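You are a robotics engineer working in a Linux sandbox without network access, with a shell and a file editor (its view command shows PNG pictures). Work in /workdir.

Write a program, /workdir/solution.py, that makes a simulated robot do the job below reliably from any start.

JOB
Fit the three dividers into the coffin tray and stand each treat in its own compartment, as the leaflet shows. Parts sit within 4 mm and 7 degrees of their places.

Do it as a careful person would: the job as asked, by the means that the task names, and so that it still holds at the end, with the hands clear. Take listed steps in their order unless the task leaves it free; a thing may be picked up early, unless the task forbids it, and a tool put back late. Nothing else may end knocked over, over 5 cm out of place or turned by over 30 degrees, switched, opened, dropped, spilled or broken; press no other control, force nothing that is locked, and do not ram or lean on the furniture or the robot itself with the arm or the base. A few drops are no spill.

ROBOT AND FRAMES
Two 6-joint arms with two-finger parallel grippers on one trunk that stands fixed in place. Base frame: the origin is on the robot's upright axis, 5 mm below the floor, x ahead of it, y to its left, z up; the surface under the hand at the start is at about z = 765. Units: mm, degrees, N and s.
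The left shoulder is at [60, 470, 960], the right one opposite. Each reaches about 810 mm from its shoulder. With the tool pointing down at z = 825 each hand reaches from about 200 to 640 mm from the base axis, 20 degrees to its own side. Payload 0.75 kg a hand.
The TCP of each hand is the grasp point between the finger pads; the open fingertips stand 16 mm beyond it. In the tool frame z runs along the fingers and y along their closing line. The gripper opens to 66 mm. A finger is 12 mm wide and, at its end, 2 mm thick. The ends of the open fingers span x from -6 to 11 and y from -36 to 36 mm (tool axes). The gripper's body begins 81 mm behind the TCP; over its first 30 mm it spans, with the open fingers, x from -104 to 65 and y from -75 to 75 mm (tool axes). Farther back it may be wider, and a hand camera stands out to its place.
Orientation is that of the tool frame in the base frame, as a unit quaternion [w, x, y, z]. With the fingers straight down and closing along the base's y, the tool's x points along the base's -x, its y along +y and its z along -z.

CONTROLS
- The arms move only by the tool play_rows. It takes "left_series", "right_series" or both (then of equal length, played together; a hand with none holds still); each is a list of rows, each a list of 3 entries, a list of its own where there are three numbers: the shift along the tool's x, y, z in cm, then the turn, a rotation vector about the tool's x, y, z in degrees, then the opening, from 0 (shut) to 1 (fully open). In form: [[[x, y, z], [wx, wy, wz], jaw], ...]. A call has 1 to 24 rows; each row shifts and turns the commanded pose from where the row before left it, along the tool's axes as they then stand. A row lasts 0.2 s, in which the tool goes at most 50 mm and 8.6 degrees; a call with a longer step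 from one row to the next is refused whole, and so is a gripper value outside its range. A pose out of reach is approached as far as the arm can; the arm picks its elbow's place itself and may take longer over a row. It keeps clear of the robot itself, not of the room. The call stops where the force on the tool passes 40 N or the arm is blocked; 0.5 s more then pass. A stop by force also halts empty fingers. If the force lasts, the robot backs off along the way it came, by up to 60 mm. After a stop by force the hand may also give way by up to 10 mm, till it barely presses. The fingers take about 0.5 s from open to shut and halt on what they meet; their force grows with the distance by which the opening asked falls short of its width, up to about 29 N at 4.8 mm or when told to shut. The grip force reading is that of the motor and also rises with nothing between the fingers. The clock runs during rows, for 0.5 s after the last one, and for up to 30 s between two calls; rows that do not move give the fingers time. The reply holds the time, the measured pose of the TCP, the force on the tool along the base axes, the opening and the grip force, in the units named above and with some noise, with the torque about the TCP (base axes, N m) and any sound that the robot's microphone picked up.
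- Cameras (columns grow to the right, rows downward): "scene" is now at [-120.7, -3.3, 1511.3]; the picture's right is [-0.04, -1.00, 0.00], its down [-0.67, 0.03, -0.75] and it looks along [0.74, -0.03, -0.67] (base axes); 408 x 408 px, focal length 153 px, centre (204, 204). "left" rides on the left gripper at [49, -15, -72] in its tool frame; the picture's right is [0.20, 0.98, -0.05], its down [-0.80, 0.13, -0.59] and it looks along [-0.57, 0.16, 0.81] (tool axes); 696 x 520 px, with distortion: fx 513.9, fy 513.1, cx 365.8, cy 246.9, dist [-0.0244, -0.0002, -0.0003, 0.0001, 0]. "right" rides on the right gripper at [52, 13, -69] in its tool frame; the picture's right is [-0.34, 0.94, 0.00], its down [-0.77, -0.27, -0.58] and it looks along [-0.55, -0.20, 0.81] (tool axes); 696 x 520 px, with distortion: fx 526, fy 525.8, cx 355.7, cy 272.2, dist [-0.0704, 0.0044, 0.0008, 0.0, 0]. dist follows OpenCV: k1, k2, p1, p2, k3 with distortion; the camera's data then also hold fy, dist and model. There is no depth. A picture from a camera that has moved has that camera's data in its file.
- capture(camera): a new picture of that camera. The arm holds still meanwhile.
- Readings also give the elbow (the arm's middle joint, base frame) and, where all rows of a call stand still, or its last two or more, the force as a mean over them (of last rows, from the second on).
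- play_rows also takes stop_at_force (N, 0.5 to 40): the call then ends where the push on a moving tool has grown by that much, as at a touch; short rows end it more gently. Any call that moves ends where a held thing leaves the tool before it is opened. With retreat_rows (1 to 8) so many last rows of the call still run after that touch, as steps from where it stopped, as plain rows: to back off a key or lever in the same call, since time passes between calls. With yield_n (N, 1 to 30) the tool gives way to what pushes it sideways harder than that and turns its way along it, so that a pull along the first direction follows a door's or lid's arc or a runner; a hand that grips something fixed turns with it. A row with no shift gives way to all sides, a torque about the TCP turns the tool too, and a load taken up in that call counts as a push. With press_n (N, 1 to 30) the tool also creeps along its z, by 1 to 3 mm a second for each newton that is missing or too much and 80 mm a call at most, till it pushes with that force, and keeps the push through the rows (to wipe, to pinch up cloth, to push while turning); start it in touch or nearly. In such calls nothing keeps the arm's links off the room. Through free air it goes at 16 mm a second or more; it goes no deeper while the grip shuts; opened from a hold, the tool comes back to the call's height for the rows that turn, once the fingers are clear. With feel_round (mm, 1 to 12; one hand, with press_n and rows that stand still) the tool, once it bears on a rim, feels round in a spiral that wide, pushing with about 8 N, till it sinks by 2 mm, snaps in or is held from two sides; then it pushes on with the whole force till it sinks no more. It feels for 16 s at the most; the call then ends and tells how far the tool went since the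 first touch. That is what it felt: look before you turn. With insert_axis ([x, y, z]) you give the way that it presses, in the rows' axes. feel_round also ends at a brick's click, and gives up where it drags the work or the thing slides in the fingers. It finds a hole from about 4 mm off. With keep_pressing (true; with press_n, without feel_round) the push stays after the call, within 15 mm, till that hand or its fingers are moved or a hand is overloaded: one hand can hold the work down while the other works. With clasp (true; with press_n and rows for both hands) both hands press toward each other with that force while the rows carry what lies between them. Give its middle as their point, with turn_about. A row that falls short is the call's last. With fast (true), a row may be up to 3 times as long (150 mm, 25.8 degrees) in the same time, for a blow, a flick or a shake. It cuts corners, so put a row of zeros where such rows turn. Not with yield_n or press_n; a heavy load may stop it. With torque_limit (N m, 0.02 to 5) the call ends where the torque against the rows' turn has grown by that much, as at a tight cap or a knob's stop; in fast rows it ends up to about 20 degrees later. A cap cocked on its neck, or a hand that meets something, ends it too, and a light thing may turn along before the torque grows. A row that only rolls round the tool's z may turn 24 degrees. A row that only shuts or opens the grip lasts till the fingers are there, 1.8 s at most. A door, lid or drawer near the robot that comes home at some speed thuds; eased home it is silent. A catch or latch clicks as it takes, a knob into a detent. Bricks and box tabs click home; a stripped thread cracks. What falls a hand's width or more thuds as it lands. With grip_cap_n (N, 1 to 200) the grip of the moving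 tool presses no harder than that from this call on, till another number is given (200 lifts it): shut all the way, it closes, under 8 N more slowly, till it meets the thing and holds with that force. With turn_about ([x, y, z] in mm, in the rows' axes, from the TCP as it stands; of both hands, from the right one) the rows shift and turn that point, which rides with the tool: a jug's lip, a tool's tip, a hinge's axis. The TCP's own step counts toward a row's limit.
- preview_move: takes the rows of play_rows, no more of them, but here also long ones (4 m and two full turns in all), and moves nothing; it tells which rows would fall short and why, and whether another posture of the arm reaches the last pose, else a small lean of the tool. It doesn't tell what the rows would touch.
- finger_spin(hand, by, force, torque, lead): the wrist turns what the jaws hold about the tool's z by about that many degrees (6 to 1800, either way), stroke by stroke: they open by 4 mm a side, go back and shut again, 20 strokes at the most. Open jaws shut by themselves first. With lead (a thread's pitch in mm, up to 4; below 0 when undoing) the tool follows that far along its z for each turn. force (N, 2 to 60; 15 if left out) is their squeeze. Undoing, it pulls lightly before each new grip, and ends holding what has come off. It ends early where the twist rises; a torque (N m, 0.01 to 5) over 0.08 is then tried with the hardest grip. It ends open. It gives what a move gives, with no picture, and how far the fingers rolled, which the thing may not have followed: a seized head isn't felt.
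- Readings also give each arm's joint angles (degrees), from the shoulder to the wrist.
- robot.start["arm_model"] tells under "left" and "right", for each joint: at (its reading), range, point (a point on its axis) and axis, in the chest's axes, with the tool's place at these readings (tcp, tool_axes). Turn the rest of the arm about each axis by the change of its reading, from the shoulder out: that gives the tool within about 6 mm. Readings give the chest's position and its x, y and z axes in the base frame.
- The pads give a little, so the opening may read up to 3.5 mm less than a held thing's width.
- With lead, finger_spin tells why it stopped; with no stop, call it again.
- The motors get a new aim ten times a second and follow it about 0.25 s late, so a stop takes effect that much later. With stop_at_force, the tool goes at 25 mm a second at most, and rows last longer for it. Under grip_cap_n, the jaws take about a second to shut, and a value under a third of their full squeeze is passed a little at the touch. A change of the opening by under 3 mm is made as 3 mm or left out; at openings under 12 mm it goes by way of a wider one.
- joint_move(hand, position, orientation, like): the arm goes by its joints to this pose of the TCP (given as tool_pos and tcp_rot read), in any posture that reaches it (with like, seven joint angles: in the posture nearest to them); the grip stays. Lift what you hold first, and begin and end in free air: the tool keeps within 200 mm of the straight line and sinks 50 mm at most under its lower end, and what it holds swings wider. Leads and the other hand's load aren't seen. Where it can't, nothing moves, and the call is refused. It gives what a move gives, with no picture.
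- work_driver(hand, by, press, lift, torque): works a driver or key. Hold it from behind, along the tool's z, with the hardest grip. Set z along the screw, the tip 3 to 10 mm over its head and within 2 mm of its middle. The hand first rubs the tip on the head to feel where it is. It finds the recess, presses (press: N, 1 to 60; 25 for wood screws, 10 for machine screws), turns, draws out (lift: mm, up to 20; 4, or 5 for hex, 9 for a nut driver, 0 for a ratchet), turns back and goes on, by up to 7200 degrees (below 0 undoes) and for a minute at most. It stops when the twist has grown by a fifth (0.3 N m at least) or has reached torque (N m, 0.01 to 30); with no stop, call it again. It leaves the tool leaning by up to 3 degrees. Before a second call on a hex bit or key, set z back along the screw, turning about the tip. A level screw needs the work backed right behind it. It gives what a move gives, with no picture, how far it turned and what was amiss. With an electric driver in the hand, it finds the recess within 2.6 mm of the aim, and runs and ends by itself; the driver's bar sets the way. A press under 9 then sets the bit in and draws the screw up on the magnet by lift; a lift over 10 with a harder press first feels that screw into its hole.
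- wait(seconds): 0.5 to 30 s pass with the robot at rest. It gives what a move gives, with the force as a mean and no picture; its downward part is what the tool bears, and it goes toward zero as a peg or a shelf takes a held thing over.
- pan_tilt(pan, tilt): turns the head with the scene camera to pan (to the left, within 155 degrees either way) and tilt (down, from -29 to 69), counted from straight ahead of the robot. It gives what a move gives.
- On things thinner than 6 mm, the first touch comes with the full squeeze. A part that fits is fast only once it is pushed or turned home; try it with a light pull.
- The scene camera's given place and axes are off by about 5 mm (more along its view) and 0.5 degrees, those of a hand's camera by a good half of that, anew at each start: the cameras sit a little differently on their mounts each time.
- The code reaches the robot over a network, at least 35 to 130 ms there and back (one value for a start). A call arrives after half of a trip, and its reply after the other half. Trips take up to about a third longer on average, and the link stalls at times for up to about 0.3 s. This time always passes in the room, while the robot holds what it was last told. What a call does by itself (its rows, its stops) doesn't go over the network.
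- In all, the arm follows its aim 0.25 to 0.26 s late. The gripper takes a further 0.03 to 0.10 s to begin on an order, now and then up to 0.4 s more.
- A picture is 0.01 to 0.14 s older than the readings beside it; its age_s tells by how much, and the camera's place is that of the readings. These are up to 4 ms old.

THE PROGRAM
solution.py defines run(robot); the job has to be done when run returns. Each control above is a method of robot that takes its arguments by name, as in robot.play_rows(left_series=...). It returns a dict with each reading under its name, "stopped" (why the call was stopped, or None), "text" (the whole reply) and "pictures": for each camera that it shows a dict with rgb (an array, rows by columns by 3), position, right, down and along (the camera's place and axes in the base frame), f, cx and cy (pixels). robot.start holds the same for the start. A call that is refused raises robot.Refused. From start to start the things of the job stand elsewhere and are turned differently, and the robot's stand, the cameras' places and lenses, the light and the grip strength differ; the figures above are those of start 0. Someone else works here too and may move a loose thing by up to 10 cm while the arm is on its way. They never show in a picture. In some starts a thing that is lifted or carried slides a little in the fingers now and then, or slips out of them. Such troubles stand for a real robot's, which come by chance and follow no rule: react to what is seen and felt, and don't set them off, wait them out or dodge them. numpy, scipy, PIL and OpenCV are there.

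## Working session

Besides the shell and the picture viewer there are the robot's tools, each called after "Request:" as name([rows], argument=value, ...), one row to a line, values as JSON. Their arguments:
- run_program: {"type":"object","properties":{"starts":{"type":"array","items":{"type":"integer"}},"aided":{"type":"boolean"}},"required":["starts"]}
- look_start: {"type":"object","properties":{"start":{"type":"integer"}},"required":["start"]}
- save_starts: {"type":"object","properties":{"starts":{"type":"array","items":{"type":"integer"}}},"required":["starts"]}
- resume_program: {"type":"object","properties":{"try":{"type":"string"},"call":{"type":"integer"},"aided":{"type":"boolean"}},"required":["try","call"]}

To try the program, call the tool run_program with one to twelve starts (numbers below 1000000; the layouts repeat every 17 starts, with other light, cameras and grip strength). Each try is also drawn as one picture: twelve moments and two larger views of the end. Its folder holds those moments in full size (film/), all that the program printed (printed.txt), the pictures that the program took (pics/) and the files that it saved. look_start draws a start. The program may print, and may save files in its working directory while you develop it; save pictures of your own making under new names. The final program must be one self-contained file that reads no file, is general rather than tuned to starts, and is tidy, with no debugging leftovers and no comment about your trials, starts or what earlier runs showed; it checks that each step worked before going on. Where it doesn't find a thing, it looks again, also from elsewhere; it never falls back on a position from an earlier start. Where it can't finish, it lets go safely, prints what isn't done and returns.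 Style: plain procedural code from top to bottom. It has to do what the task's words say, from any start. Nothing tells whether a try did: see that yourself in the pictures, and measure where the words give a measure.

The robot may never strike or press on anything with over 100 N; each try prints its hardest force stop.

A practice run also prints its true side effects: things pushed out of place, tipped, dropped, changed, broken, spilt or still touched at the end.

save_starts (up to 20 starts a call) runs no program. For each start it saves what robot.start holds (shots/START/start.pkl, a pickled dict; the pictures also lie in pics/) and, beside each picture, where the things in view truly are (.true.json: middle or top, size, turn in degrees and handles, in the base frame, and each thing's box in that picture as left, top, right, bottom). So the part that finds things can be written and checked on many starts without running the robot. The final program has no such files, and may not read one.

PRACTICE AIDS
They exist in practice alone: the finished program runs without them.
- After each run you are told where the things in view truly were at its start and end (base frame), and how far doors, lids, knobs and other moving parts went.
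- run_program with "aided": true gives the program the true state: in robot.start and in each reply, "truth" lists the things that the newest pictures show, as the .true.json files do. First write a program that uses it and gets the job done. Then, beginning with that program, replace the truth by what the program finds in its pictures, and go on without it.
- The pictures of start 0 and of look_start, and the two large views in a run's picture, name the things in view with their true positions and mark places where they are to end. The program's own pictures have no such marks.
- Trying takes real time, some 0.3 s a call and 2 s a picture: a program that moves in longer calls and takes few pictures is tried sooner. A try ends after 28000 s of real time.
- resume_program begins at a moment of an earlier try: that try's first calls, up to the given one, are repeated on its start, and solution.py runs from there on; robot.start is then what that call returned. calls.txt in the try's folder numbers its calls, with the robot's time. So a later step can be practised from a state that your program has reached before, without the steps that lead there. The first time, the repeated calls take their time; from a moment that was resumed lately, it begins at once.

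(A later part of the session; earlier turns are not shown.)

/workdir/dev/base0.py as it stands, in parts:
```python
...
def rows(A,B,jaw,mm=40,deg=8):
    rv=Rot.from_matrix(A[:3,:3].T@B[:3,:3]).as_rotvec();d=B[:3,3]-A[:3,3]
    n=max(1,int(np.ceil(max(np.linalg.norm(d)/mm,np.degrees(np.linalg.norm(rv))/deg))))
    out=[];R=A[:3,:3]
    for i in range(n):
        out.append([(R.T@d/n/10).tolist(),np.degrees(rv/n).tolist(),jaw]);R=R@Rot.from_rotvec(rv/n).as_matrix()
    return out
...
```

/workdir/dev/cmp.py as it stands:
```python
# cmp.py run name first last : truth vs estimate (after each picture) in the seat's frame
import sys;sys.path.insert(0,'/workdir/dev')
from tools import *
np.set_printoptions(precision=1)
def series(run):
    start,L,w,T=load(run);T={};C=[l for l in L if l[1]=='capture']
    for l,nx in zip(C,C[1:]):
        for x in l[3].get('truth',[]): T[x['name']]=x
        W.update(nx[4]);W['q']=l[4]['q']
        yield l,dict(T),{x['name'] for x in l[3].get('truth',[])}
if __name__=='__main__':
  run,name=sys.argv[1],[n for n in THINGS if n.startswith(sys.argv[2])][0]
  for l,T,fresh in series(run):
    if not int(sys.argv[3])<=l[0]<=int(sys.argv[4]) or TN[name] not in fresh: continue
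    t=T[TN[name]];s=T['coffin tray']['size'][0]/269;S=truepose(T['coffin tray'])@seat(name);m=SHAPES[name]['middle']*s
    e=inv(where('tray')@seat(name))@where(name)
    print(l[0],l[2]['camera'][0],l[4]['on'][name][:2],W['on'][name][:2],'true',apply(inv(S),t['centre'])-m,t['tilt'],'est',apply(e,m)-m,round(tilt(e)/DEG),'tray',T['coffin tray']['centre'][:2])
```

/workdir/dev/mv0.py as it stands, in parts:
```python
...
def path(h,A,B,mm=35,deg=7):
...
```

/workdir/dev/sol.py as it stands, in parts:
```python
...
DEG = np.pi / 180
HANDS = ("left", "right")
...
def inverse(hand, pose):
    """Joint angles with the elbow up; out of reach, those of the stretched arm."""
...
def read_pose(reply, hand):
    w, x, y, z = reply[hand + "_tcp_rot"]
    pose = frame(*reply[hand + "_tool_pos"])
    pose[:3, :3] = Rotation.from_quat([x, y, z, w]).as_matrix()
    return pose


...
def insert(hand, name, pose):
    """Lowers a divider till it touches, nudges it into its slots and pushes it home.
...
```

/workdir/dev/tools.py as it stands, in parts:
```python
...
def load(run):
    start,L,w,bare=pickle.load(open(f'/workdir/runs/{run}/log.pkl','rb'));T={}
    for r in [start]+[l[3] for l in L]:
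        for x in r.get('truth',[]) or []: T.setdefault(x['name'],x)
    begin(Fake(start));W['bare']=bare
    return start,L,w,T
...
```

Request:
run_program(starts=[40,41,42,43,44,45,46,47,48,49,50], aided=true)

```text
start 40: the program ran to its end; ended at 975 s after 599 calls; force stops 0; side effects: none; picture: runs/013_start40/film.png
truly, at the start (base frame, mm): coffin tray middle [498.0, -13.0, 771.0], turned -114.0 degrees; short cross divider middle [616.0, 260.0, 776.0], turned -166.0 degrees; middle divider middle [627.0, 215.0, 776.0], turned -166.0 degrees; meringue ghost middle [433.0, -304.0, 788.0], turned 114.0 degrees; lime marshmallow middle [303.0, -208.0, 781.0], turned -155.0 degrees; mini cupcake middle [272.0, -294.0, 787.0], turned 63.0 degrees; cobweb brownie middle [368.0, -282.0, 778.0], turned 34.0 degrees; pumpkin cake middle [409.0, -246.0, 783.0], turned -82.0 degrees; pizza box lid middle [650.0, 537.0, 792.0], turned to -0.0 degrees (shut 0.0, open 125.0); white serving slab middle [363.0, -265.0, 757.0], turned -101.0 degrees; pizza box middle [634.0, 540.0, 773.0], turned 80.0 degrees; sweets board leaflet middle [683.0, -226.0, 893.0], turned -101.0 degrees
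truly, at the end (base frame, mm): coffin tray middle [499.0, -17.0, 771.0], turned -112.0 degrees; long cross divider middle [521.0, 35.0, 779.0], turned 158.0 degrees; short cross divider middle [482.0, -56.0, 779.0], turned 158.0 degrees; middle divider middle [515.0, 20.0, 779.0], turned -113.0 degrees; meringue ghost middle [564.0, 57.0, 790.0], turned -113.0 degrees; lime marshmallow middle [506.0, 81.0, 782.0], turned 153.0 degrees; mini cupcake middle [533.0, -25.0, 788.0], turned 128.0 degrees; cobweb brownie middle [470.0, 0.0, 779.0], turned -48.0 degrees; pumpkin cake middle [464.0, -103.0, 785.0], turned -172.0 degrees; white serving slab middle [363.0, -265.0, 757.0], turned -101.0 degrees; pizza box lid middle [650.0, 537.0, 792.0], turned to -0.0 degrees (shut 0.0, open 125.0); pizza box middle [634.0, 540.0, 773.0], turned 80.0 degrees
truly, parts that move: pizza box lid turns from 0 (shut) to 125 (open) degrees: -0 at the start, -0 to -0 on the way, -0 at the end; straw box flap turns from 0 (shut) to 88 (open) degrees: 0 at the start, 0 to 0 on the way, 0 at the end
0-30 survey True
71-77 lon>tray 1.07
115-121 lon>tray 1.19
252-258 mid>table inf
333-339 gho>table inf
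408-414 mar>table inf
#539 STOP (right hand): the held thing left the tool; the comma []
539-543 GONE
530-543 PICK FAILED pum
543-552 find pum True
All dividers and treats are in place.
VERDICT OK lon 1.0/0/0 sho 1.4/0/0 mid 1.7/1/0 gho 0.9/1/0 mar 1.9/0/0 cup 1.3/0/0 bro 0.5/0/0 pum 1.5/0/0
cpu 58 calls 599

start 41: the program ran to its end; ended at 779 s after 471 calls; force stops 0; side effects: none; picture: runs/013_start41/film.png
truly, at the start (base frame, mm): coffin tray middle [486.0, 1.0, 771.0], turned -94.0 degrees; long cross divider middle [448.0, 235.0, 776.0], turned 179.0 degrees; short cross divider middle [449.0, 323.0, 776.0], turned 179.0 degrees; middle divider middle [448.0, 279.0, 776.0], turned 179.0 degrees; meringue ghost middle [505.0, -267.0, 788.0], turned -63.0 degrees; lime marshmallow middle [375.0, -191.0, 781.0], turned 73.0 degrees; mini cupcake middle [374.0, -253.0, 787.0], turned 88.0 degrees; cobweb brownie middle [528.0, -209.0, 778.0], turned 90.0 degrees; pumpkin cake middle [437.0, -212.0, 783.0], turned -159.0 degrees; white serving slab middle [432.0, -231.0, 758.0], turned -103.0 degrees; divider holder middle [448.0, 279.0, 761.0], turned -91.0 degrees; sweets board leaflet middle [712.0, -137.0, 879.0], turned -90.0 degrees
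truly, at the end (base frame, mm): coffin tray middle [482.0, 6.0, 771.0], turned -95.0 degrees; long cross divider middle [486.0, 60.0, 779.0], turned 175.0 degrees; short cross divider middle [477.0, -36.0, 779.0], turned -5.0 degrees; middle divider middle [484.0, 44.0, 779.0], turned -95.0 degrees; meringue ghost middle [521.0, 93.0, 789.0], turned -95.0 degrees; lime marshmallow middle [459.0, 99.0, 782.0], turned -84.0 degrees; mini cupcake middle [514.0, 8.0, 788.0], turned -7.0 degrees; cobweb brownie middle [449.0, 12.0, 779.0], turned 144.0 degrees; pumpkin cake middle [475.0, -82.0, 784.0], turned -120.0 degrees; divider holder middle [448.0, 280.0, 761.0], turned -91.0 degrees; pizza box lid middle [532.0, 606.0, 792.0], turned to -0.0 degrees (shut 0.0, open 125.0); pizza box middle [516.0, 605.0, 774.0], turned 91.0 degrees; white serving slab middle [432.0, -231.0, 758.0], turned -103.0 degrees
truly, parts that move: pizza box lid turns from 0 (shut) to 125 (open) degrees: -0 at the start, -0 to -0 on the way, -0 at the end; straw box flap turns from 0 (shut) to 88 (open) degrees: 0 at the start, 0 to 0 on the way, 0 at the end
0-31 survey True
99-105 sho>table inf
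200-206 PICK FAILED gho
236-242 gho>table inf
311-317 mar>table inf
All dividers and treats are in place.
VERDICT OK lon 0.9/0/0 sho 1.5/0/0 mid 1.5/0/0 gho 0.7/0/0 mar 0.5/0/0 cup 0.7/0/0 bro 2.5/0/0 pum 0.8/0/0
cpu 52 calls 471

start 42: the program ran to its end; ended at 794 s after 460 calls; force stops 0; side effects: none; picture: runs/013_start42/film.png
truly, at the start (base frame, mm): coffin tray middle [471.0, -39.0, 771.0], turned -92.0 degrees; long cross divider middle [489.0, 179.0, 775.0], turned 159.0 degrees; short cross divider middle [519.0, 256.0, 775.0], turned 159.0 degrees; middle divider middle [504.0, 218.0, 775.0], turned 159.0 degrees; meringue ghost middle [547.0, -279.0, 788.0], turned 39.0 degrees; lime marshmallow middle [541.0, -339.0, 781.0], turned 174.0 degrees; mini cupcake middle [374.0, -311.0, 786.0], turned -104.0 degrees; cobweb brownie middle [478.0, -289.0, 778.0], turned -70.0 degrees; pumpkin cake middle [393.0, -263.0, 783.0], turned 177.0 degrees; white serving slab middle [466.0, -285.0, 759.0], turned -97.0 degrees; divider holder middle [504.0, 218.0, 762.0], turned -111.0 degrees
truly, at the end (base frame, mm): coffin tray middle [465.0, -38.0, 771.0], turned -93.0 degrees; long cross divider middle [469.0, 13.0, 778.0], turned 177.0 degrees; short cross divider middle [463.0, -77.0, 778.0], turned -3.0 degrees; middle divider middle [468.0, -3.0, 778.0], turned -93.0 degrees; meringue ghost middle [499.0, 46.0, 788.0], turned -94.0 degrees; lime marshmallow middle [441.0, 48.0, 781.0], turned -69.0 degrees; mini cupcake middle [494.0, -36.0, 787.0], turned 148.0 degrees; cobweb brownie middle [436.0, -31.0, 778.0], turned 107.0 degrees; pumpkin cake middle [460.0, -121.0, 783.0], turned 84.0 degrees; white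 serving slab middle [466.0, -285.0, 759.0], turned -97.0 degrees; pizza box lid middle [579.0, 545.0, 791.0], turned to -0.0 degrees (shut 0.0, open 125.0); pizza box middle [564.0, 546.0, 773.0], turned 88.0 degrees; divider holder middle [504.0, 221.0, 762.0], turned -110.0 degrees
truly, parts that move: pizza box lid turns from 0 (shut) to 125 (open) degrees: -0 at the start, -0 to -0 on the way, -0 at the end; straw box flap turns from 0 (shut) to 88 (open) degrees: 0 at the start, 0 to 0 on the way, 0 at the end
0-30 survey True
103-109 sho>table inf
237-243 gho>table inf
249-256 PICK FAILED gho
261-270 find gho True
All dividers and treats are in place.
VERDICT OK lon 1.3/0/0 sho 0.3/0/0 mid 1.2/0/0 gho 0.7/1/0 mar 0.9/0/0 cup 1.8/0/0 bro 1.0/0/0 pum 0.7/0/0
cpu 51 calls 460

start 43: the program ran to its end; ended at 728 s after 442 calls; force stops 0; side effects: none; picture: runs/013_start43/film.png
truly, at the start (base frame, mm): coffin tray middle [457.0, -81.0, 783.0], turned -99.0 degrees; long cross divider middle [514.0, 121.0, 787.0], turned -171.0 degrees; short cross divider middle [502.0, 204.0, 787.0], turned 10.0 degrees; middle divider middle [508.0, 162.0, 787.0], turned -171.0 degrees; meringue ghost middle [460.0, -330.0, 800.0], turned 12.0 degrees; lime marshmallow middle [343.0, -245.0, 793.0], turned 48.0 degrees; mini cupcake middle [362.0, -333.0, 798.0], turned 135.0 degrees; cobweb brownie middle [400.0, -295.0, 790.0], turned 77.0 degrees; pumpkin cake middle [476.0, -257.0, 795.0], turned 32.0 degrees; white serving slab middle [413.0, -302.0, 771.0], turned -95.0 degrees; divider holder middle [508.0, 162.0, 774.0], turned -81.0 degrees; sweets board leaflet middle [664.0, -229.0, 907.0], turned -93.0 degrees; flask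 cap middle [698.0, 266.0, 987.0], turned 37.0 degrees; black flask middle [698.0, 266.0, 881.0], turned 37.0 degrees
truly, at the end (base frame, mm): coffin tray middle [455.0, -92.0, 783.0], turned -100.0 degrees; long cross divider middle [463.0, -42.0, 790.0], turned 170.0 degrees; short cross divider middle [447.0, -132.0, 790.0], turned 170.0 degrees; middle divider middle [460.0, -57.0, 791.0], turned -100.0 degrees; meringue ghost middle [497.0, -13.0, 800.0], turned -100.0 degrees; lime marshmallow middle [440.0, -1.0, 793.0], turned -23.0 degrees; mini cupcake middle [486.0, -92.0, 799.0], turned -49.0 degrees; cobweb brownie middle [426.0, -82.0, 790.0], turned 53.0 degrees; pumpkin cake middle [440.0, -176.0, 795.0], turned 23.0 degrees; white serving slab middle [413.0, -302.0, 771.0], turned -95.0 degrees; pizza box lid middle [520.0, 523.0, 803.0], turned to -0.0 degrees (shut 0.0, open 125.0); pizza box middle [505.0, 523.0, 786.0], turned 89.0 degrees; divider holder middle [508.0, 162.0, 774.0], turned -82.0 degrees
truly, parts that move: pizza box lid turns from 0 (shut) to 125 (open) degrees: -0 at the start, -0 to -0 on the way, -0 at the end; straw box flap turns from 0 (shut) to 88 (open) degrees: 0 at the start, 0 to 0 on the way, 0 at the end
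0-31 survey True
116-122 sho>table inf
197-203 mid>table inf
All dividers and treats are in place.
VERDICT OK lon 1.4/0/0 sho 1.3/0/0 mid 1.2/0/1 gho 2.4/0/0 mar 1.2/0/0 cup 0.5/0/0 bro 0.3/0/0 pum 1.1/0/0
cpu 48 calls 442

start 44: the program ran to its end; ended at 5489 s after 3264 calls; force stops 0; side effects: board treat marshmallow on the floor; picture: runs/013_start44/film.png
truly, at the start (base frame, mm): coffin tray middle [487.0, 73.0, 784.0], turned -87.0 degrees; long cross divider middle [557.0, 293.0, 789.0], turned -175.0 degrees; short cross divider middle [550.0, 379.0, 789.0], turned -175.0 degrees; middle divider middle [554.0, 336.0, 789.0], turned -175.0 degrees; meringue ghost middle [511.0, -238.0, 801.0], turned -84.0 degrees; lime marshmallow middle [386.0, -135.0, 794.0], turned 65.0 degrees; mini cupcake middle [522.0, -167.0, 800.0], turned -135.0 degrees; cobweb brownie middle [465.0, -209.0, 791.0], turned -111.0 degrees; pumpkin cake middle [367.0, -236.0, 796.0], turned 29.0 degrees; white serving slab middle [456.0, -192.0, 772.0], turned -96.0 degrees
truly, at the end (base frame, mm): coffin tray middle [481.0, 74.0, 784.0], turned -86.0 degrees; long cross divider middle [476.0, 128.0, 792.0], turned -176.0 degrees; middle divider middle [478.0, 113.0, 792.0], turned -86.0 degrees; meringue ghost middle [358.0, -58.0, 793.0], turned 46.0 degrees; mini cupcake middle [338.0, 238.0, 791.0], turned 179.0 degrees; cobweb brownie middle [450.0, 77.0, 792.0], turned -148.0 degrees; pumpkin cake middle [488.0, -13.0, 797.0], turned -8.0 degrees; divider holder middle [553.0, 338.0, 775.0], turned -86.0 degrees; pizza box lid middle [562.0, 661.0, 808.0], turned to -0.0 degrees (shut 0.0, open 125.0); pizza box middle [545.0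, 660.0, 789.0], turned 91.0 degrees; white serving slab middle [480.0, -220.0, 772.0], turned -91.0 degrees
truly, parts that move: pizza box lid turns from 0 (shut) to 125 (open) degrees: -0 at the start, -0 to -0 on the way, -0 at the end; straw box flap turns from 0 (shut) to 88 (open) degrees: 0 at the start, 0 to 0 on the way, 0 at the end
0-31 survey True
#160 STOP  [" the arm can't take that pose from this posture; short by 0.0 mm and 3"]
192-198 gho>table inf
202-211 find gho True
211-219 PICK FAILED gho
224-236 PICK FAILED gho
242-254 PICK FAILED gho
260-272 PICK FAILED gho
278-290 PICK FAILED gho
296-308 PICK FAILED gho
314-326 PICK FAILED gho
332-344 PICK FAILED gho
350-363 PICK FAILED mar
369-382 PICK FAILED mar
388-401 PICK FAILED mar
407-420 PICK FAILED mar
426-439 PICK FAILED mar
445-458 PICK FAILED mar
464-477 PICK FAILED mar
483-496 PICK FAILED mar
502-515 PICK FAILED mar
546-552 cup>table inf
557-563 PICK FAILED cup
566-578 PICK FAILED cup
581-593 PICK FAILED cup
596-605 find cup True
605-617 PICK FAILED cup
620-632 PICK FAILED cup
635-647 PICK FAILED cup
650-662 PICK FAILED cup
665-677 PICK FAILED cup
747-755 inspect ['ghost', 'marshmallow', 'cupcake']
759-771 PICK FAILED gho
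777-789 PICK FAILED gho
795-807 PICK FAILED gho
813-825 PICK FAILED gho
831-843 PICK FAILED gho
849-861 PICK FAILED gho
867-879 PICK FAILED gho
885-897 PICK FAILED gho
903-915 PICK FAILED gho
921-934 PICK FAILED mar
940-953 PICK FAILED mar
959-972 PICK FAILED mar
999-1005 mar>table inf
1009-1022 PICK FAILED mar
1026-1039 PICK FAILED mar
1043-1056 PICK FAILED mar
1060-1073 PICK FAILED mar
1077-1089 PICK FAILED mar
1092-1345 find mar False
1346-1358 PICK FAILED cup
1362-1615 find mar False
1616-1628 PICK FAILED cup
1631-1885 find mar False
1886-1898 PICK FAILED cup
1901-2155 find mar False
2156-2168 PICK FAILED cup
2171-2424 find mar False
2425-2437 PICK FAILED cup
2440-2694 find mar False
2695-2707 PICK FAILED cup
2710-2964 find mar False
2965-2977 PICK FAILED cup
2980-2992 PICK FAILED cup
2995-3249 find mar False
3250-3262 PICK FAILED cup
Not in place: ghost, marshmallow, cupcake
VERDICT FAIL lon 1.5/0/0 sho 1.6/0/0 mid 2.2/0/3 gho 267.6/132/0 mar 960.8/0/0 cup 234.5/0/0 bro 1.1/0/0 pum 1.1/0/0
cpu 331 calls 3264

start 45: the program ran to its end; ended at 640 s after 415 calls; force stops 0; side effects: none; picture: runs/013_start45/film.png
truly, at the start (base frame, mm): coffin tray middle [368.0, 14.0, 773.0], turned -99.0 degrees; long cross divider middle [416.0, -269.0, 777.0], turned -165.0 degrees; short cross divider middle [394.0, -188.0, 777.0], turned -165.0 degrees; middle divider middle [405.0, -229.0, 777.0], turned -165.0 degrees; meringue ghost middle [570.0, 349.0, 790.0], turned -16.0 degrees; lime marshmallow middle [560.0, 261.0, 783.0], turned -151.0 degrees; mini cupcake middle [526.0, 191.0, 789.0], turned 23.0 degrees; cobweb brownie middle [486.0, 231.0, 780.0], turned -46.0 degrees; pumpkin cake middle [644.0, 308.0, 785.0], turned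 131.0 degrees; divider holder middle [405.0, -229.0, 763.0], turned -75.0 degrees; white serving slab middle [558.0, 275.0, 761.0], turned -42.0 degrees; sweets board leaflet middle [655.0, -103.0, 881.0], turned -88.0 degrees
truly, at the end (base frame, mm): coffin tray middle [369.0, 17.0, 773.0], turned -99.0 degrees; long cross divider middle [378.0, 68.0, 780.0], turned 171.0 degrees; short cross divider middle [363.0, -23.0, 780.0], turned -9.0 degrees; middle divider middle [375.0, 53.0, 780.0], turned -99.0 degrees; meringue ghost middle [412.0, 97.0, 790.0], turned -99.0 degrees; lime marshmallow middle [354.0, 107.0, 783.0], turned 141.0 degrees; mini cupcake middle [399.0, 16.0, 789.0], turned 74.0 degrees; cobweb brownie middle [341.0, 26.0, 780.0], turned -70.0 degrees; pumpkin cake middle [356.0, -67.0, 785.0], turned 77.0 degrees; pizza box lid middle [448.0, 633.0, 794.0], turned to -0.0 degrees (shut 0.0, open 125.0); pizza box middle [432.0, 632.0, 776.0], turned 93.0 degrees; divider holder middle [405.0, -231.0, 763.0], turned -75.0 degrees; white serving slab middle [558.0, 275.0, 761.0], turned -42.0 degrees; flask cap middle [702.0, 389.0, 977.0], turned 63.0 degrees
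truly, parts that move: pizza box lid turns from 0 (shut) to 125 (open) degrees: -0 at the start, -0 to -0 on the way, -0 at the end; straw box flap turns from 0 (shut) to 88 (open) degrees: 0 at the start, 0 to 0 on the way, 0 at the end
0-30 survey True
All dividers and treats are in place.
VERDICT OK lon 1.0/0/0 sho 0.4/0/0 mid 0.5/0/0 gho 1.3/0/0 mar 1.1/0/0 cup 1.6/0/0 bro 1.8/0/0 pum 0.4/0/0
cpu 49 calls 415

start 46: the program ran to its end; ended at 1394 s after 836 calls; force stops 0; side effects: none; picture: runs/013_start46/film.png
truly, at the start (base frame, mm): coffin tray middle [563.0, -16.0, 779.0], turned -107.0 degrees; long cross divider middle [529.0, 194.0, 784.0], turned 157.0 degrees; short cross divider middle [563.0, 275.0, 784.0], turned 157.0 degrees; middle divider middle [546.0, 234.0, 784.0], turned 157.0 degrees; meringue ghost middle [480.0, -335.0, 796.0], turned -173.0 degrees; lime marshmallow middle [369.0, -218.0, 788.0], turned 103.0 degrees; mini cupcake middle [530.0, -258.0, 794.0], turned -3.0 degrees; cobweb brownie middle [451.0, -271.0, 785.0], turned -107.0 degrees; pumpkin cake middle [368.0, -281.0, 790.0], turned 56.0 degrees; white serving slab middle [432.0, -277.0, 766.0], turned -103.0 degrees; divider holder middle [546.0, 234.0, 769.0], turned -113.0 degrees
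truly, at the end (base frame, mm): coffin tray middle [528.0, -1.0, 779.0], turned -104.0 degrees; long cross divider middle [541.0, 52.0, 787.0], turned 166.0 degrees; short cross divider middle [563.0, 275.0, 784.0], turned 157.0 degrees; middle divider middle [546.0, 234.0, 784.0], turned 157.0 degrees; meringue ghost middle [480.0, -335.0, 796.0], turned -173.0 degrees; lime marshmallow middle [369.0, -218.0, 788.0], turned 103.0 degrees; mini cupcake middle [530.0, -258.0, 794.0], turned -3.0 degrees; cobweb brownie middle [451.0, -271.0, 785.0], turned -107.0 degrees; pumpkin cake middle [368.0, -281.0, 790.0], turned 56.0 degrees; white serving slab middle [432.0, -277.0, 766.0], turned -103.0 degrees; divider holder middle [546.0, 234.0, 769.0], turned -113.0 degrees
truly, parts that move: pizza box lid turns from 0 (shut) to 125 (open) degrees: -0 at the start, -0 to -0 on the way, -0 at the end; straw box flap turns from 0 (shut) to 88 (open) degrees: 0 at the start, 0 to 0 on the way, 0 at the end
0-30 survey True
30-30 pull l [-30.6  25.7]
81-87 lon>tray 0.93
123-129 lon>tray 1.31
167-173 lon>tray 1.16
211-217 lon>tray 1.19
256-262 lon>tray 1.17
300-306 lon>tray 1.37
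311-560 find lon True
560-566 PICK FAILED lon
569-578 find lon True
589-593 GONE
578-593 PICK FAILED lon
593-834 find lon False
Not in place: long divider, short divider, middle divider, ghost, marshmallow, cupcake, brownie, pumpkin
VERDICT FAIL lon 0.7/0/0 sho 319.7/9/0 mid 198.9/99/0 gho 426.0/69/0 mar 346.6/0/0 cup 256.0/0/0 bro 286.6/0/0 pum 239.0/0/0
cpu 173 calls 836

start 47: the program ran to its end; ended at 1525 s after 1027 calls; force stops 0; side effects: none; picture: runs/013_start47/film.png
truly, at the start (base frame, mm): coffin tray middle [544.0, 13.0, 786.0], turned -74.0 degrees; long cross divider middle [438.0, 213.0, 791.0], turned 159.0 degrees; short cross divider middle [471.0, 297.0, 791.0], turned 159.0 degrees; middle divider middle [454.0, 255.0, 791.0], turned 159.0 degrees; meringue ghost middle [511.0, -194.0, 803.0], turned -174.0 degrees; lime marshmallow middle [661.0, -260.0, 795.0], turned -44.0 degrees; mini cupcake middle [569.0, -242.0, 801.0], turned -100.0 degrees; cobweb brownie middle [637.0, -179.0, 792.0], turned 80.0 degrees; pumpkin cake middle [510.0, -264.0, 798.0], turned -59.0 degrees; divider holder middle [454.0, 255.0, 776.0], turned -111.0 degrees
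truly, at the end (base frame, mm): coffin tray middle [546.0, 19.0, 786.0], turned -74.0 degrees; long cross divider middle [530.0, 73.0, 794.0], turned 16.0 degrees; short cross divider middle [558.0, -22.0, 794.0], turned 16.0 degrees; middle divider middle [535.0, 56.0, 794.0], turned -74.0 degrees; meringue ghost middle [551.0, 116.0, 805.0], turned -73.0 degrees; lime marshmallow middle [490.0, 100.0, 798.0], turned 48.0 degrees; mini cupcake middle [577.0, 31.0, 804.0], turned 47.0 degrees; cobweb brownie middle [513.0, 13.0, 794.0], turned 96.0 degrees; pumpkin cake middle [571.0, -69.0, 800.0], turned -72.0 degrees; pizza box lid middle [458.0, 610.0, 805.0], turned to -0.0 degrees (shut 0.0, open 125.0); pizza box middle [443.0, 606.0, 788.0], turned 104.0 degrees; divider holder middle [454.0, 257.0, 776.0], turned -111.0 degrees
truly, parts that move: pizza box lid turns from 0 (shut) to 125 (open) degrees: -0 at the start, -0 to -0 on the way, -0 at the end; straw box flap turns from 0 (shut) to 88 (open) degrees: 0 at the start, 0 to 0 on the way, 0 at the end
0-41 survey True
61-159 INSERT FAILED lon
166-312 INSERT FAILED lon
319-433 INSERT FAILED lon
435-435 other dest table
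454-460 lon>table inf
538-544 sho>table inf
629-654 INSERT FAILED mid
656-656 other dest table
672-678 mid>table inf
750-756 gho>table inf
822-828 mar>table inf
894-900 cup>table inf
All dividers and treats are in place.
VERDICT OK lon 1.0/0/0 sho 0.8/0/0 mid 0.8/0/0 gho 1.5/1/0 mar 0.9/0/0 cup 2.4/0/0 bro 2.1/0/0 pum 1.1/0/0
cpu 92 calls 1027

start 48: the program ran to its end; ended at 621 s after 376 calls; force stops 1, the hardest at 40 N; side effects: none; picture: runs/013_start48/film.png
truly, at the start (base frame, mm): coffin tray middle [574.0, -24.0, 783.0], turned -81.0 degrees; long cross divider middle [503.0, 169.0, 788.0], turned -177.0 degrees; short cross divider middle [484.0, 258.0, 788.0], turned -177.0 degrees; middle divider middle [500.0, 214.0, 788.0], turned -177.0 degrees; meringue ghost middle [637.0, -317.0, 800.0], turned 84.0 degrees; lime marshmallow middle [510.0, -354.0, 793.0], turned -61.0 degrees; mini cupcake middle [650.0, -252.0, 799.0], turned 167.0 degrees; cobweb brownie middle [591.0, -280.0, 790.0], turned 98.0 degrees; pumpkin cake middle [512.0, -265.0, 795.0], turned -127.0 degrees; divider holder middle [500.0, 214.0, 773.0], turned -87.0 degrees; white serving slab middle [574.0, -298.0, 770.0], turned -83.0 degrees
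truly, at the end (base frame, mm): coffin tray middle [545.0, -13.0, 783.0], turned -80.0 degrees; long cross divider middle [534.0, 42.0, 792.0], turned -170.0 degrees; short cross divider middle [484.0, 259.0, 788.0], turned -177.0 degrees; middle divider middle [500.0, 214.0, 788.0], turned -177.0 degrees; meringue ghost middle [637.0, -317.0, 800.0], turned 84.0 degrees; lime marshmallow middle [510.0, -354.0, 793.0], turned -61.0 degrees; mini cupcake middle [650.0, -252.0, 799.0], turned 167.0 degrees; cobweb brownie middle [591.0, -280.0, 790.0], turned 98.0 degrees; pumpkin cake middle [512.0, -265.0, 795.0], turned -127.0 degrees; pizza box lid middle [465.0, 566.0, 804.0], turned to -0.0 degrees (shut 0.0, open 125.0); pizza box middle [450.0, 562.0, 786.0], turned 105.0 degrees; divider holder middle [500.0, 214.0, 773.0], turned -87.0 degrees; white serving slab middle [574.0, -298.0, 770.0], turned -83.0 degrees
truly, parts that move: pizza box lid turns from 0 (shut) to 125 (open) degrees: -0 at the start, -0 to -0 on the way, -0 at the end; straw box flap turns from 0 (shut) to 88 (open) degrees: 0 at the start, 0 to 0 on the way, 0 at the end
0-31 survey True
#61 STOP  [' joint 2 at its end (1 is at the shoulder); short by 4.0 mm and 1.0 de']
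52-61 INSERT FAILED lon
#118 STOP (left hand): the force on the tool passed its limit a []
68-118 INSERT FAILED lon
120-120 other dest None
121-127 lon>table inf
120-127 PUT AWAY
132-138 PICK FAILED lon
141-147 PICK FAILED lon
150-156 PICK FAILED lon
159-165 PICK FAILED lon
168-174 PICK FAILED lon
177-183 PICK FAILED lon
#208 STOP  [' joint 2 at its end (1 is at the shoulder); short by 5.0 mm and 0.0 de']
203-208 INSERT FAILED lon
#281 STOP  [' joint 2 at its end (1 is at the shoulder); short by 8.0 mm and 1.0 de']
215-281 INSERT FAILED lon
283-283 other dest None
284-290 lon>table inf
283-290 PUT AWAY
290-367 find lon True
367-374 PICK FAILED lon
Not in place: long divider, short divider, middle divider, ghost, marshmallow, cupcake, brownie, pumpkin
VERDICT FAIL lon 1.5/0/0 sho 321.6/7/0 mid 193.0/97/0 gho 408.2/163/0 mar 427.1/0/0 cup 260.5/0/0 bro 278.0/0/0 pum 170.1/0/0
cpu 62 calls 376

start 49: the program ran to its end; ended at 3179 s after 1525 calls; force stops 0; side effects: none; picture: runs/013_start49/film.png
truly, at the start (base frame, mm): coffin tray middle [472.0, -125.0, 777.0], turned -87.0 degrees; long cross divider middle [482.0, 53.0, 781.0], turned -171.0 degrees; short cross divider middle [469.0, 139.0, 781.0], turned -171.0 degrees; middle divider middle [475.0, 96.0, 781.0], turned -171.0 degrees; meringue ghost middle [479.0, -325.0, 793.0], turned -99.0 degrees; lime marshmallow middle [346.0, -374.0, 786.0], turned -3.0 degrees; mini cupcake middle [379.0, -306.0, 792.0], turned 99.0 degrees; cobweb brownie middle [406.0, -369.0, 783.0], turned 104.0 degrees; pumpkin cake middle [468.0, -398.0, 788.0], turned 15.0 degrees; white serving slab middle [425.0, -362.0, 763.0], turned -100.0 degrees; divider holder middle [475.0, 96.0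, 767.0], turned -81.0 degrees; sweets board leaflet middle [724.0, -226.0, 903.0], turned -94.0 degrees
truly, at the end (base frame, mm): coffin tray middle [425.0, -216.0, 777.0], turned -76.0 degrees; long cross divider middle [411.0, -164.0, 784.0], turned -166.0 degrees; short cross divider middle [434.0, -256.0, 784.0], turned 14.0 degrees; middle divider middle [341.0, 22.0, 775.0], turned -90.0 degrees; meringue ghost middle [472.0, -382.0, 793.0], turned -92.0 degrees; lime marshmallow middle [348.0, -447.0, 786.0], turned 5.0 degrees; mini cupcake middle [371.0, -375.0, 792.0], turned 107.0 degrees; cobweb brownie middle [406.0, -434.0, 783.0], turned 111.0 degrees; pumpkin cake middle [471.0, -456.0, 788.0], turned 22.0 degrees; white serving slab middle [424.0, -426.0, 763.0], turned -93.0 degrees; pizza box lid middle [592.0, 459.0, 796.0], turned to -0.0 degrees (shut 0.0, open 125.0); pizza box middle [576.0, 460.0, 778.0], turned 88.0 degrees
truly, parts that move: pizza box lid turns from 0 (shut) to 125 (open) degrees: -0 at the start, -0 to -0 on the way, -0 at the end; straw box flap turns from 0 (shut) to 88 (open) degrees: 0 at the start, 0 to 0 on the way, 0 at the end
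0-32 survey True
129-135 sho>table inf
217-223 mid>table inf
223-266 find mid True
267-273 PICK FAILED mid
277-319 find mid True
339-547 find tra False
554-762 find tra False
769-977 find tra False
978-978 other dest table
996-1002 mid>table inf
1021-1229 find tra False
1236-1444 find tra False
1445-1445 other dest table
1460-1466 mid>table inf
1470-1479 PICK FAILED mid
1483-1490 PICK FAILED mid
1494-1501 PICK FAILED mid
1505-1512 PICK FAILED mid
1516-1523 PICK FAILED mid
Not in place: middle divider, ghost, marshmallow, cupcake, brownie, pumpkin
VERDICT FAIL lon 1.1/0/0 sho 1.2/0/0 mid 215.5/13/0 gho 263.6/15/0 mar 311.8/0/0 cup 191.0/0/0 bro 215.7/0/0 pum 157.0/0/0
cpu 809 calls 1525

start 50: the program ran to its end; ended at 833 s after 510 calls; force stops 0; side effects: none; picture: runs/013_start50/film.png
truly, at the start (base frame, mm): coffin tray middle [515.0, -9.0, 777.0], turned -104.0 degrees; long cross divider middle [507.0, 166.0, 781.0], turned 165.0 degrees; short cross divider middle [528.0, 248.0, 781.0], turned 165.0 degrees; middle divider middle [518.0, 207.0, 781.0], turned 165.0 degrees; meringue ghost middle [521.0, -299.0, 793.0], turned 50.0 degrees; lime marshmallow middle [443.0, -225.0, 786.0], turned -18.0 degrees; mini cupcake middle [543.0, -202.0, 791.0], turned -51.0 degrees; cobweb brownie middle [395.0, -206.0, 783.0], turned -101.0 degrees; pumpkin cake middle [374.0, -291.0, 788.0], turned -50.0 degrees; white serving slab middle [450.0, -244.0, 764.0], turned -98.0 degrees; divider holder middle [518.0, 207.0, 767.0], turned -105.0 degrees; sweets board leaflet middle [741.0, -234.0, 901.0], turned -98.0 degrees
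truly, at the end (base frame, mm): coffin tray middle [514.0, -14.0, 777.0], turned -105.0 degrees; long cross divider middle [528.0, 36.0, 784.0], turned 165.0 degrees; short cross divider middle [504.0, -52.0, 784.0], turned -16.0 degrees; middle divider middle [524.0, 22.0, 784.0], turned -105.0 degrees; meringue ghost middle [566.0, 61.0, 794.0], turned -104.0 degrees; lime marshmallow middle [510.0, 78.0, 787.0], turned -111.0 degrees; mini cupcake middle [545.0, -17.0, 793.0], turned -7.0 degrees; cobweb brownie middle [486.0, -1.0, 784.0], turned -177.0 degrees; pumpkin cake middle [492.0, -97.0, 789.0], turned -152.0 degrees; white serving slab middle [450.0, -244.0, 764.0], turned -98.0 degrees; divider holder middle [518.0, 207.0, 767.0], turned -104.0 degrees
truly, parts that move: pizza box lid turns from 0 (shut) to 125 (open) degrees: -0 at the start, -0 to -0 on the way, -0 at the end; straw box flap turns from 0 (shut) to 88 (open) degrees: 0 at the start, 0 to 0 on the way, 0 at the end
0-31 survey True
109-115 sho>table inf
192-198 mid>table inf
267-273 gho>table inf
342-348 mar>table inf
352-361 find mar True
All dividers and treats are in place.
VERDICT OK lon 0.6/0/0 sho 0.8/0/0 mid 1.5/0/0 gho 1.4/0/0 mar 2.3/0/0 cup 0.2/0/0 bro 0.5/0/0 pum 1.4/0/0
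cpu 52 calls 510
```

```bash
cd /workdir; cat > dev/calls.py <<'EOF'
# calls.py run a b : compact list of calls
import sys;sys.path.insert(0,'/workdir/dev')
from tools import *
np.set_printoptions(precision=0)
run=sys.argv[1];start,L,w,T=load(run)
for l in L:
    if not int(sys.argv[2])<=l[0]<=int(sys.argv[3]): continue
    if l[1]!='play_rows': print(l[0],l[1],l[2].get('camera','')[:1],end=' | ');continue
    h=[h for h in HANDS if h+'_series' in l[2]][0];r=l[3];rows=l[2][h+'_series']
    print(l[0],h[0],len(rows),'jaw %.0f gap %.1f'%(rows[-1][2]*66,r[h+'_opening']),np.array(r[h+'_tool_pos']),'q',inverse(h,read_pose(r,h))/DEG,'F',np.array(r[h+'_ft_force']),'STOP' if r['stopped'] else '')
EOF
python3 dev/calls.py 013_start44 157 162; python3 dev/calls.py 013_start44 184 236; python3 dev/cmp.py 013_start44 gho 140 240; grep -E "gho|mar|cup" runs/013_start44/notes.txt | head -14
```

```text
157 l 13 jaw 0 gap 4.1 [484.  94. 800.] q [ -42.   54.   53.    1.   72. -134.] F [-2.  2. 17.] 
158 capture r | 159 capture l | 160 l 3 jaw 17 gap 17.1 [483.  96. 800.] q [ -42.   54.   53.    1.   73. -134.] F [-4.  4. -1.] 
161 l 9 jaw 17 gap 17.1 [476. 101. 813.] q [ -42.   51.   57.    1.   72. -135.] F [ 1. -0. -4.] 
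162 l 6 jaw 17 gap 17.1 [469. 108. 821.] q [ -42.   48.   61.    2.   72. -135.] F [-0. -0. -2.] 
184 l 2 jaw 66 gap 66.1 [308. 172. 935.] q [-39.  -1. 121. -32.  44.  71.] F [-4.  3. -1.] 
185 capture l | 186 capture r | 187 r 4 jaw 0 gap 30.7 [361. -17. 836.] q [ 54.  44.  65.   7.  68. 147.] F [1. 2. 1.] 
188 r 6 jaw 0 gap 30.7 [362. -17. 811.] q [ 54.  46.  66.   7.  65. 146.] F [-1.  1.  2.] 
189 capture l | 190 capture r | 191 r 2 jaw 0 gap 30.7 [363. -18. 808.] q [ 54.  46.  67.   7.  64. 146.] F [1. 2. 1.] 
192 r 4 jaw 0 gap 30.7 [363. -17. 804.] q [ 54.  47.  67.   7.  64. 146.] F [-2. -5.  3.] 
193 r 3 jaw 45 gap 44.7 [363. -18. 802.] q [ 54.  47.  67.   7.  64. 147.] F [-0. -2.  1.] 
194 r 9 jaw 45 gap 44.7 [360. -20. 836.] q [ 54.  44.  66.   7.  68. 147.] F [-2.  0. -4.] 
195 r 6 jaw 45 gap 44.7 [358. -23. 870.] q [ 54.  41.  65.   7.  73. 147.] F [ 0.  1. -2.] 
196 r 2 jaw 66 gap 65.8 [359. -22. 871.] q [ 54.  41.  65.   7.  73. 147.] F [ 1.  3. -2.] 
197 capture l | 198 capture r | 199 r 21 jaw 66 gap 65.8 [ 262. -464. 1005.] q [ -2. -28. 127.   4.  83.   2.] F [2. 1. 0.] 
200 l 12 jaw 66 gap 66.1 [310. -34. 879.] q [-65.  40.  65.   5.  66. -21.] F [-3.  8. -1.] 
201 l 2 jaw 66 gap 66.1 [310. -34. 879.] q [-65.  40.  65.   5.  66. -21.] F [-3.  8. -0.] 
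202 capture l | 203 l 12 jaw 66 gap 66.1 [ 226.  107. 1030.] q [-67.   1.  96.   3.  73.  -8.] F [ 2. -6.  1.] 
204 l 2 jaw 66 gap 66.1 [ 226.  107. 1030.] q [-67.   1.  96.   3.  73.  -8.] F [ 3. -5.  1.] 
205 capture l | 206 l 11 jaw 66 gap 66.1 [309. 171. 908.] q [-40.   2. 123. -34.  39.  75.] F [-0. -0.  1.] 
207 l 2 jaw 66 gap 66.1 [309. 171. 908.] q [-40.   2. 123. -35.  39.  75.] F [-0. -0.  3.] 
208 capture l | 209 l 17 jaw 66 gap 66.1 [201.  35. 938.] q [-79.  14.  98.  20.  56. -58.] F [-0.  5.  1.] 
210 l 2 jaw 66 gap 66.1 [201.  35. 938.] q [-79.  14.  98.  20.  56. -58.] F [ 0.  6. -1.] 
211 capture l | 212 l 9 jaw 66 gap 66.1 [316. -47. 841.] q [-68.  45.  65.  14.  60. -49.] F [-5.  8.  1.] 
213 l 2 jaw 66 gap 66.1 [316. -47. 841.] q [-68.  45.  65.  14.  60. -49.] F [-4.  7.  0.] 
214 capture l | 215 l 7 jaw 66 gap 66.1 [336. -57. 814.] q [-67.  52.  55.  15.  63. -56.] F [-4.  9.  1.] 
216 capture l | 217 l 9 jaw 66 gap 66.1 [324. -51. 825.] q [-68.  49.  59.  15.  64. -57.] F [ 2. -4. -3.] 
218 l 6 jaw 66 gap 66.1 [310. -47. 838.] q [-69.  46.  62.  16.  64. -59.] F [ 4. -8. -2.] 
219 l 2 jaw 66 gap 66.1 [310. -47. 838.] q [-69.  46.  62.  16.  64. -59.] F [ 4. -9. -3.] 
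220 l 24 jaw 66 gap 66.1 [268. 474. 980.] q [ -0. -28. 132.   1.  74.   2.] F [ 3. -0.  0.] 
221 r 18 jaw 66 gap 65.8 [ 347. -123.  868.] q [49. 22. 99.  4. 53.  3.] F [-2. -4.  0.] 
222 r 2 jaw 66 gap 65.8 [ 347. -123.  868.] q [49. 22. 98.  4. 53.  3.] F [-3. -3.  1.] 
223 capture r | 224 r 18 jaw 66 gap 65.8 [ 262. -464. 1004.] q [ -2. -28. 128.   4.  82.   2.] F [3. 2. 1.] 
225 l 24 jaw 66 gap 66.1 [323. -44. 839.] q [-66.  44.  66.  11.  58. -37.] F [-3.  8.  1.] 
226 l 2 jaw 66 gap 66.1 [323. -44. 839.] q [-66.  44.  66.  11.  58. -37.] F [-2.  8. -0.] 
227 capture l | 228 l 5 jaw 66 gap 66.1 [339. -54. 813.] q [-65.  50.  61.  11.  57. -37.] F [-3.  7.  1.] 
229 capture l | 230 l 2 jaw 47 gap 47.0 [339. -54. 813.] q [-65.  50.  61.  11.  57. -36.] F [-4.  8.  1.] 
231 l 5 jaw 47 gap 46.7 [341. -60. 787.] q [-65.  53.  59.  11.  56. -36.] F [-7. 11.  6.] 
232 l 6 jaw 47 gap 47.0 [347. -58. 787.] q [-64.  53.  59.  11.  55. -36.] F [-5.  8.  2.] 
233 l 6 jaw 47 gap 47.3 [348. -59. 786.] q [-64.  54.  58.  11.  56. -36.] F [-5.  8.  5.] 
234 l 9 jaw 47 gap 47.0 [340. -52. 799.] q [-65.  51.  62.  11.  55. -36.] F [ 4. -6. -3.] 
235 l 6 jaw 47 gap 47.0 [331. -41. 808.] q [-65.  47.  67.  10.  54. -37.] F [ 3. -8. -3.] 
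236 l 2 jaw 66 gap 66.1 [330. -41. 808.] q [-65.  47.  67.  11.  54. -37.] F [ 5. -8. -3.] 
141 r ta ta true [402.9 -17.5  -1.1] 0 est [402.7 -18.8  -2. ] 0 tray [487.0, 75.0]
142 l ta ta true [402.9 -17.5  -1.1] 0 est [402.7 -18.8  -2. ] 0 tray [487.0, 75.0]
146 r ta ta true [402.9 -17.5  -1.1] 0 est [402.7 -18.8  -2. ] 0 tray [487.0, 75.0]
147 l ta ta true [402.9 -17.5  -1.1] 0 est [402.8 -18.8  -2. ] 0 tray [487.0, 75.0]
149 r ta ta true [402.9 -16.5  -1.1] 0 est [402.8 -18.8  -2. ] 0 tray [486.0, 75.0]
150 l ta ta true [402.9 -16.5  -1.1] 0 est [402.7 -19.3  -2. ] 0 tray [486.0, 75.0]
152 r ta ta true [402.9 -16.5  -1.1] 0 est [402.7 -19.3  -2. ] 0 tray [486.0, 75.0]
153 l ta ta true [402.9 -16.5  -1.1] 0 est [402.8 -19.2  -2. ] 0 tray [486.0, 75.0]
155 r ta ta true [401.  -23.9  -1.1] 0 est [402.8 -19.2  -2. ] 0 tray [488.0, 73.0]
156 l ta ta true [401.  -23.9  -1.1] 0 est [400.4 -23.   -2. ] 0 tray [488.0, 73.0]
158 r ta ta true [401.  -23.9  -1.1] 0 est [400.4 -23.   -2. ] 0 tray [488.0, 73.0]
159 l ta ta true [401.  -23.9  -1.1] 0 est [401.1 -22.1  -2. ] 0 tray [488.0, 73.0]
164 r ta ta true [402.6 -22.4  -1.1] 0 est [401.1 -22.1  -2. ] 0 tray [481.0, 74.0]
165 l ta ta true [402.6 -22.4  -1.1] 0 est [402.8 -24.2  -2. ] 0 tray [481.0, 74.0]
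169 r ta ta true [402.6 -22.4  -1.1] 0 est [403.  -24.4  -1.5] 0 tray [481.0, 74.0]
173 r ta ta true [402.6 -22.4  -1.1] 0 est [402.3 -23.8  -1.7] 0 tray [481.0, 74.0]
175 r ta ri true [402.6 -22.4  -1.1] 0 est [401.6 -24.6  34. ] 1 tray [481.0, 74.0]
185 l ri ri true [ 156.3 -161.6   33.9] 0 est [ 156.2 -161.7   33. ] 0 tray [481.0, 74.0]
186 r ri ri true [ 156.3 -161.6   33.9] 0 est [ 155.4 -161.2   32.9] 1 tray [481.0, 74.0]
189 l ri ri true [ 156.4 -159.6   -3.1] 1 est [ 156.1 -159.    -3.4] 0 tray [481.0, 74.0]
190 r ri ta true [ 156.4 -159.6   -3.1] 1 est [ 156.7 -158.8   -9.4] 0 tray [481.0, 74.0]
197 l ta ta true [ 157.5 -158.7   -9.1] 0 est [ 156.7 -158.8   -9.4] 0 tray [481.0, 74.0]
198 r ta ta true [ 157.5 -158.7   -9.1] 0 est [ 156.3 -158.6   -9.1] 0 tray [481.0, 74.0]
202 l ta ta true [ 212.4 -162.5   -9.1] 0 est [ 156.4 -158.6   -9.1] 0 tray [481.0, 74.0]
205 l ta ta true [ 212.4 -162.5   -9.1] 0 est [ 156.3 -158.6   -9.1] 0 tray [481.0, 74.0]
208 l ta ta true [ 212.4 -162.5   -9.1] 0 est [ 156.3 -158.6   -9.1] 0 tray [481.0, 74.0]
211 l ta ta true [ 212.4 -162.5   -9.1] 0 est [ 208.7 -165.    -6.8] 0 tray [481.0, 74.0]
214 l ta ta true [ 212.4 -162.5   -9.1] 0 est [ 211.5 -165.3   -8.2] 0 tray [481.0, 74.0]
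216 l ta ta true [ 212.4 -162.5   -9.1] 0 est [ 211.9 -165.1   -8.6] 0 tray [481.0, 74.0]
223 r ta ta true [ 212.4 -162.5   -9.1] 0 est [ 212.6 -163.8   -9.5] 0 tray [481.0, 74.0]
227 l ta ta true [ 212.4 -162.5   -9.1] 0 est [ 212.6 -163.8   -9.5] 0 tray [481.0, 74.0]
229 l ta ta true [ 212.4 -162.5   -9.1] 0 est [ 212.6 -163.8   -9.6] 0 tray [481.0, 74.0]
#169 gho 3.7 r (225, -5, 0) table
#211 gho 0.4 l (300, 15, 0) tray
#223 gho 0.6 l (285, 15, 0) tray
#241 gho 0.6 l (285, 15, 0) tray
#259 gho 0.6 l (285, 15, 0) tray
#277 gho 0.6 l (285, 15, 0) tray
#295 gho 0.6 l (285, 15, 0) tray
#313 gho 0.6 l (285, 15, 0) tray
#331 gho 0.6 l (285, 15, 0) tray
#349 mar 2.4 l (300, 40, 0) tray
#368 mar 2.8 l (300, 40, 0) tray
#387 mar 2.7 l (300, 40, 0) tray
#406 mar 2.7 l (300, 40, 0) tray
#425 mar 2.7 l (300, 40, 0) tray
```

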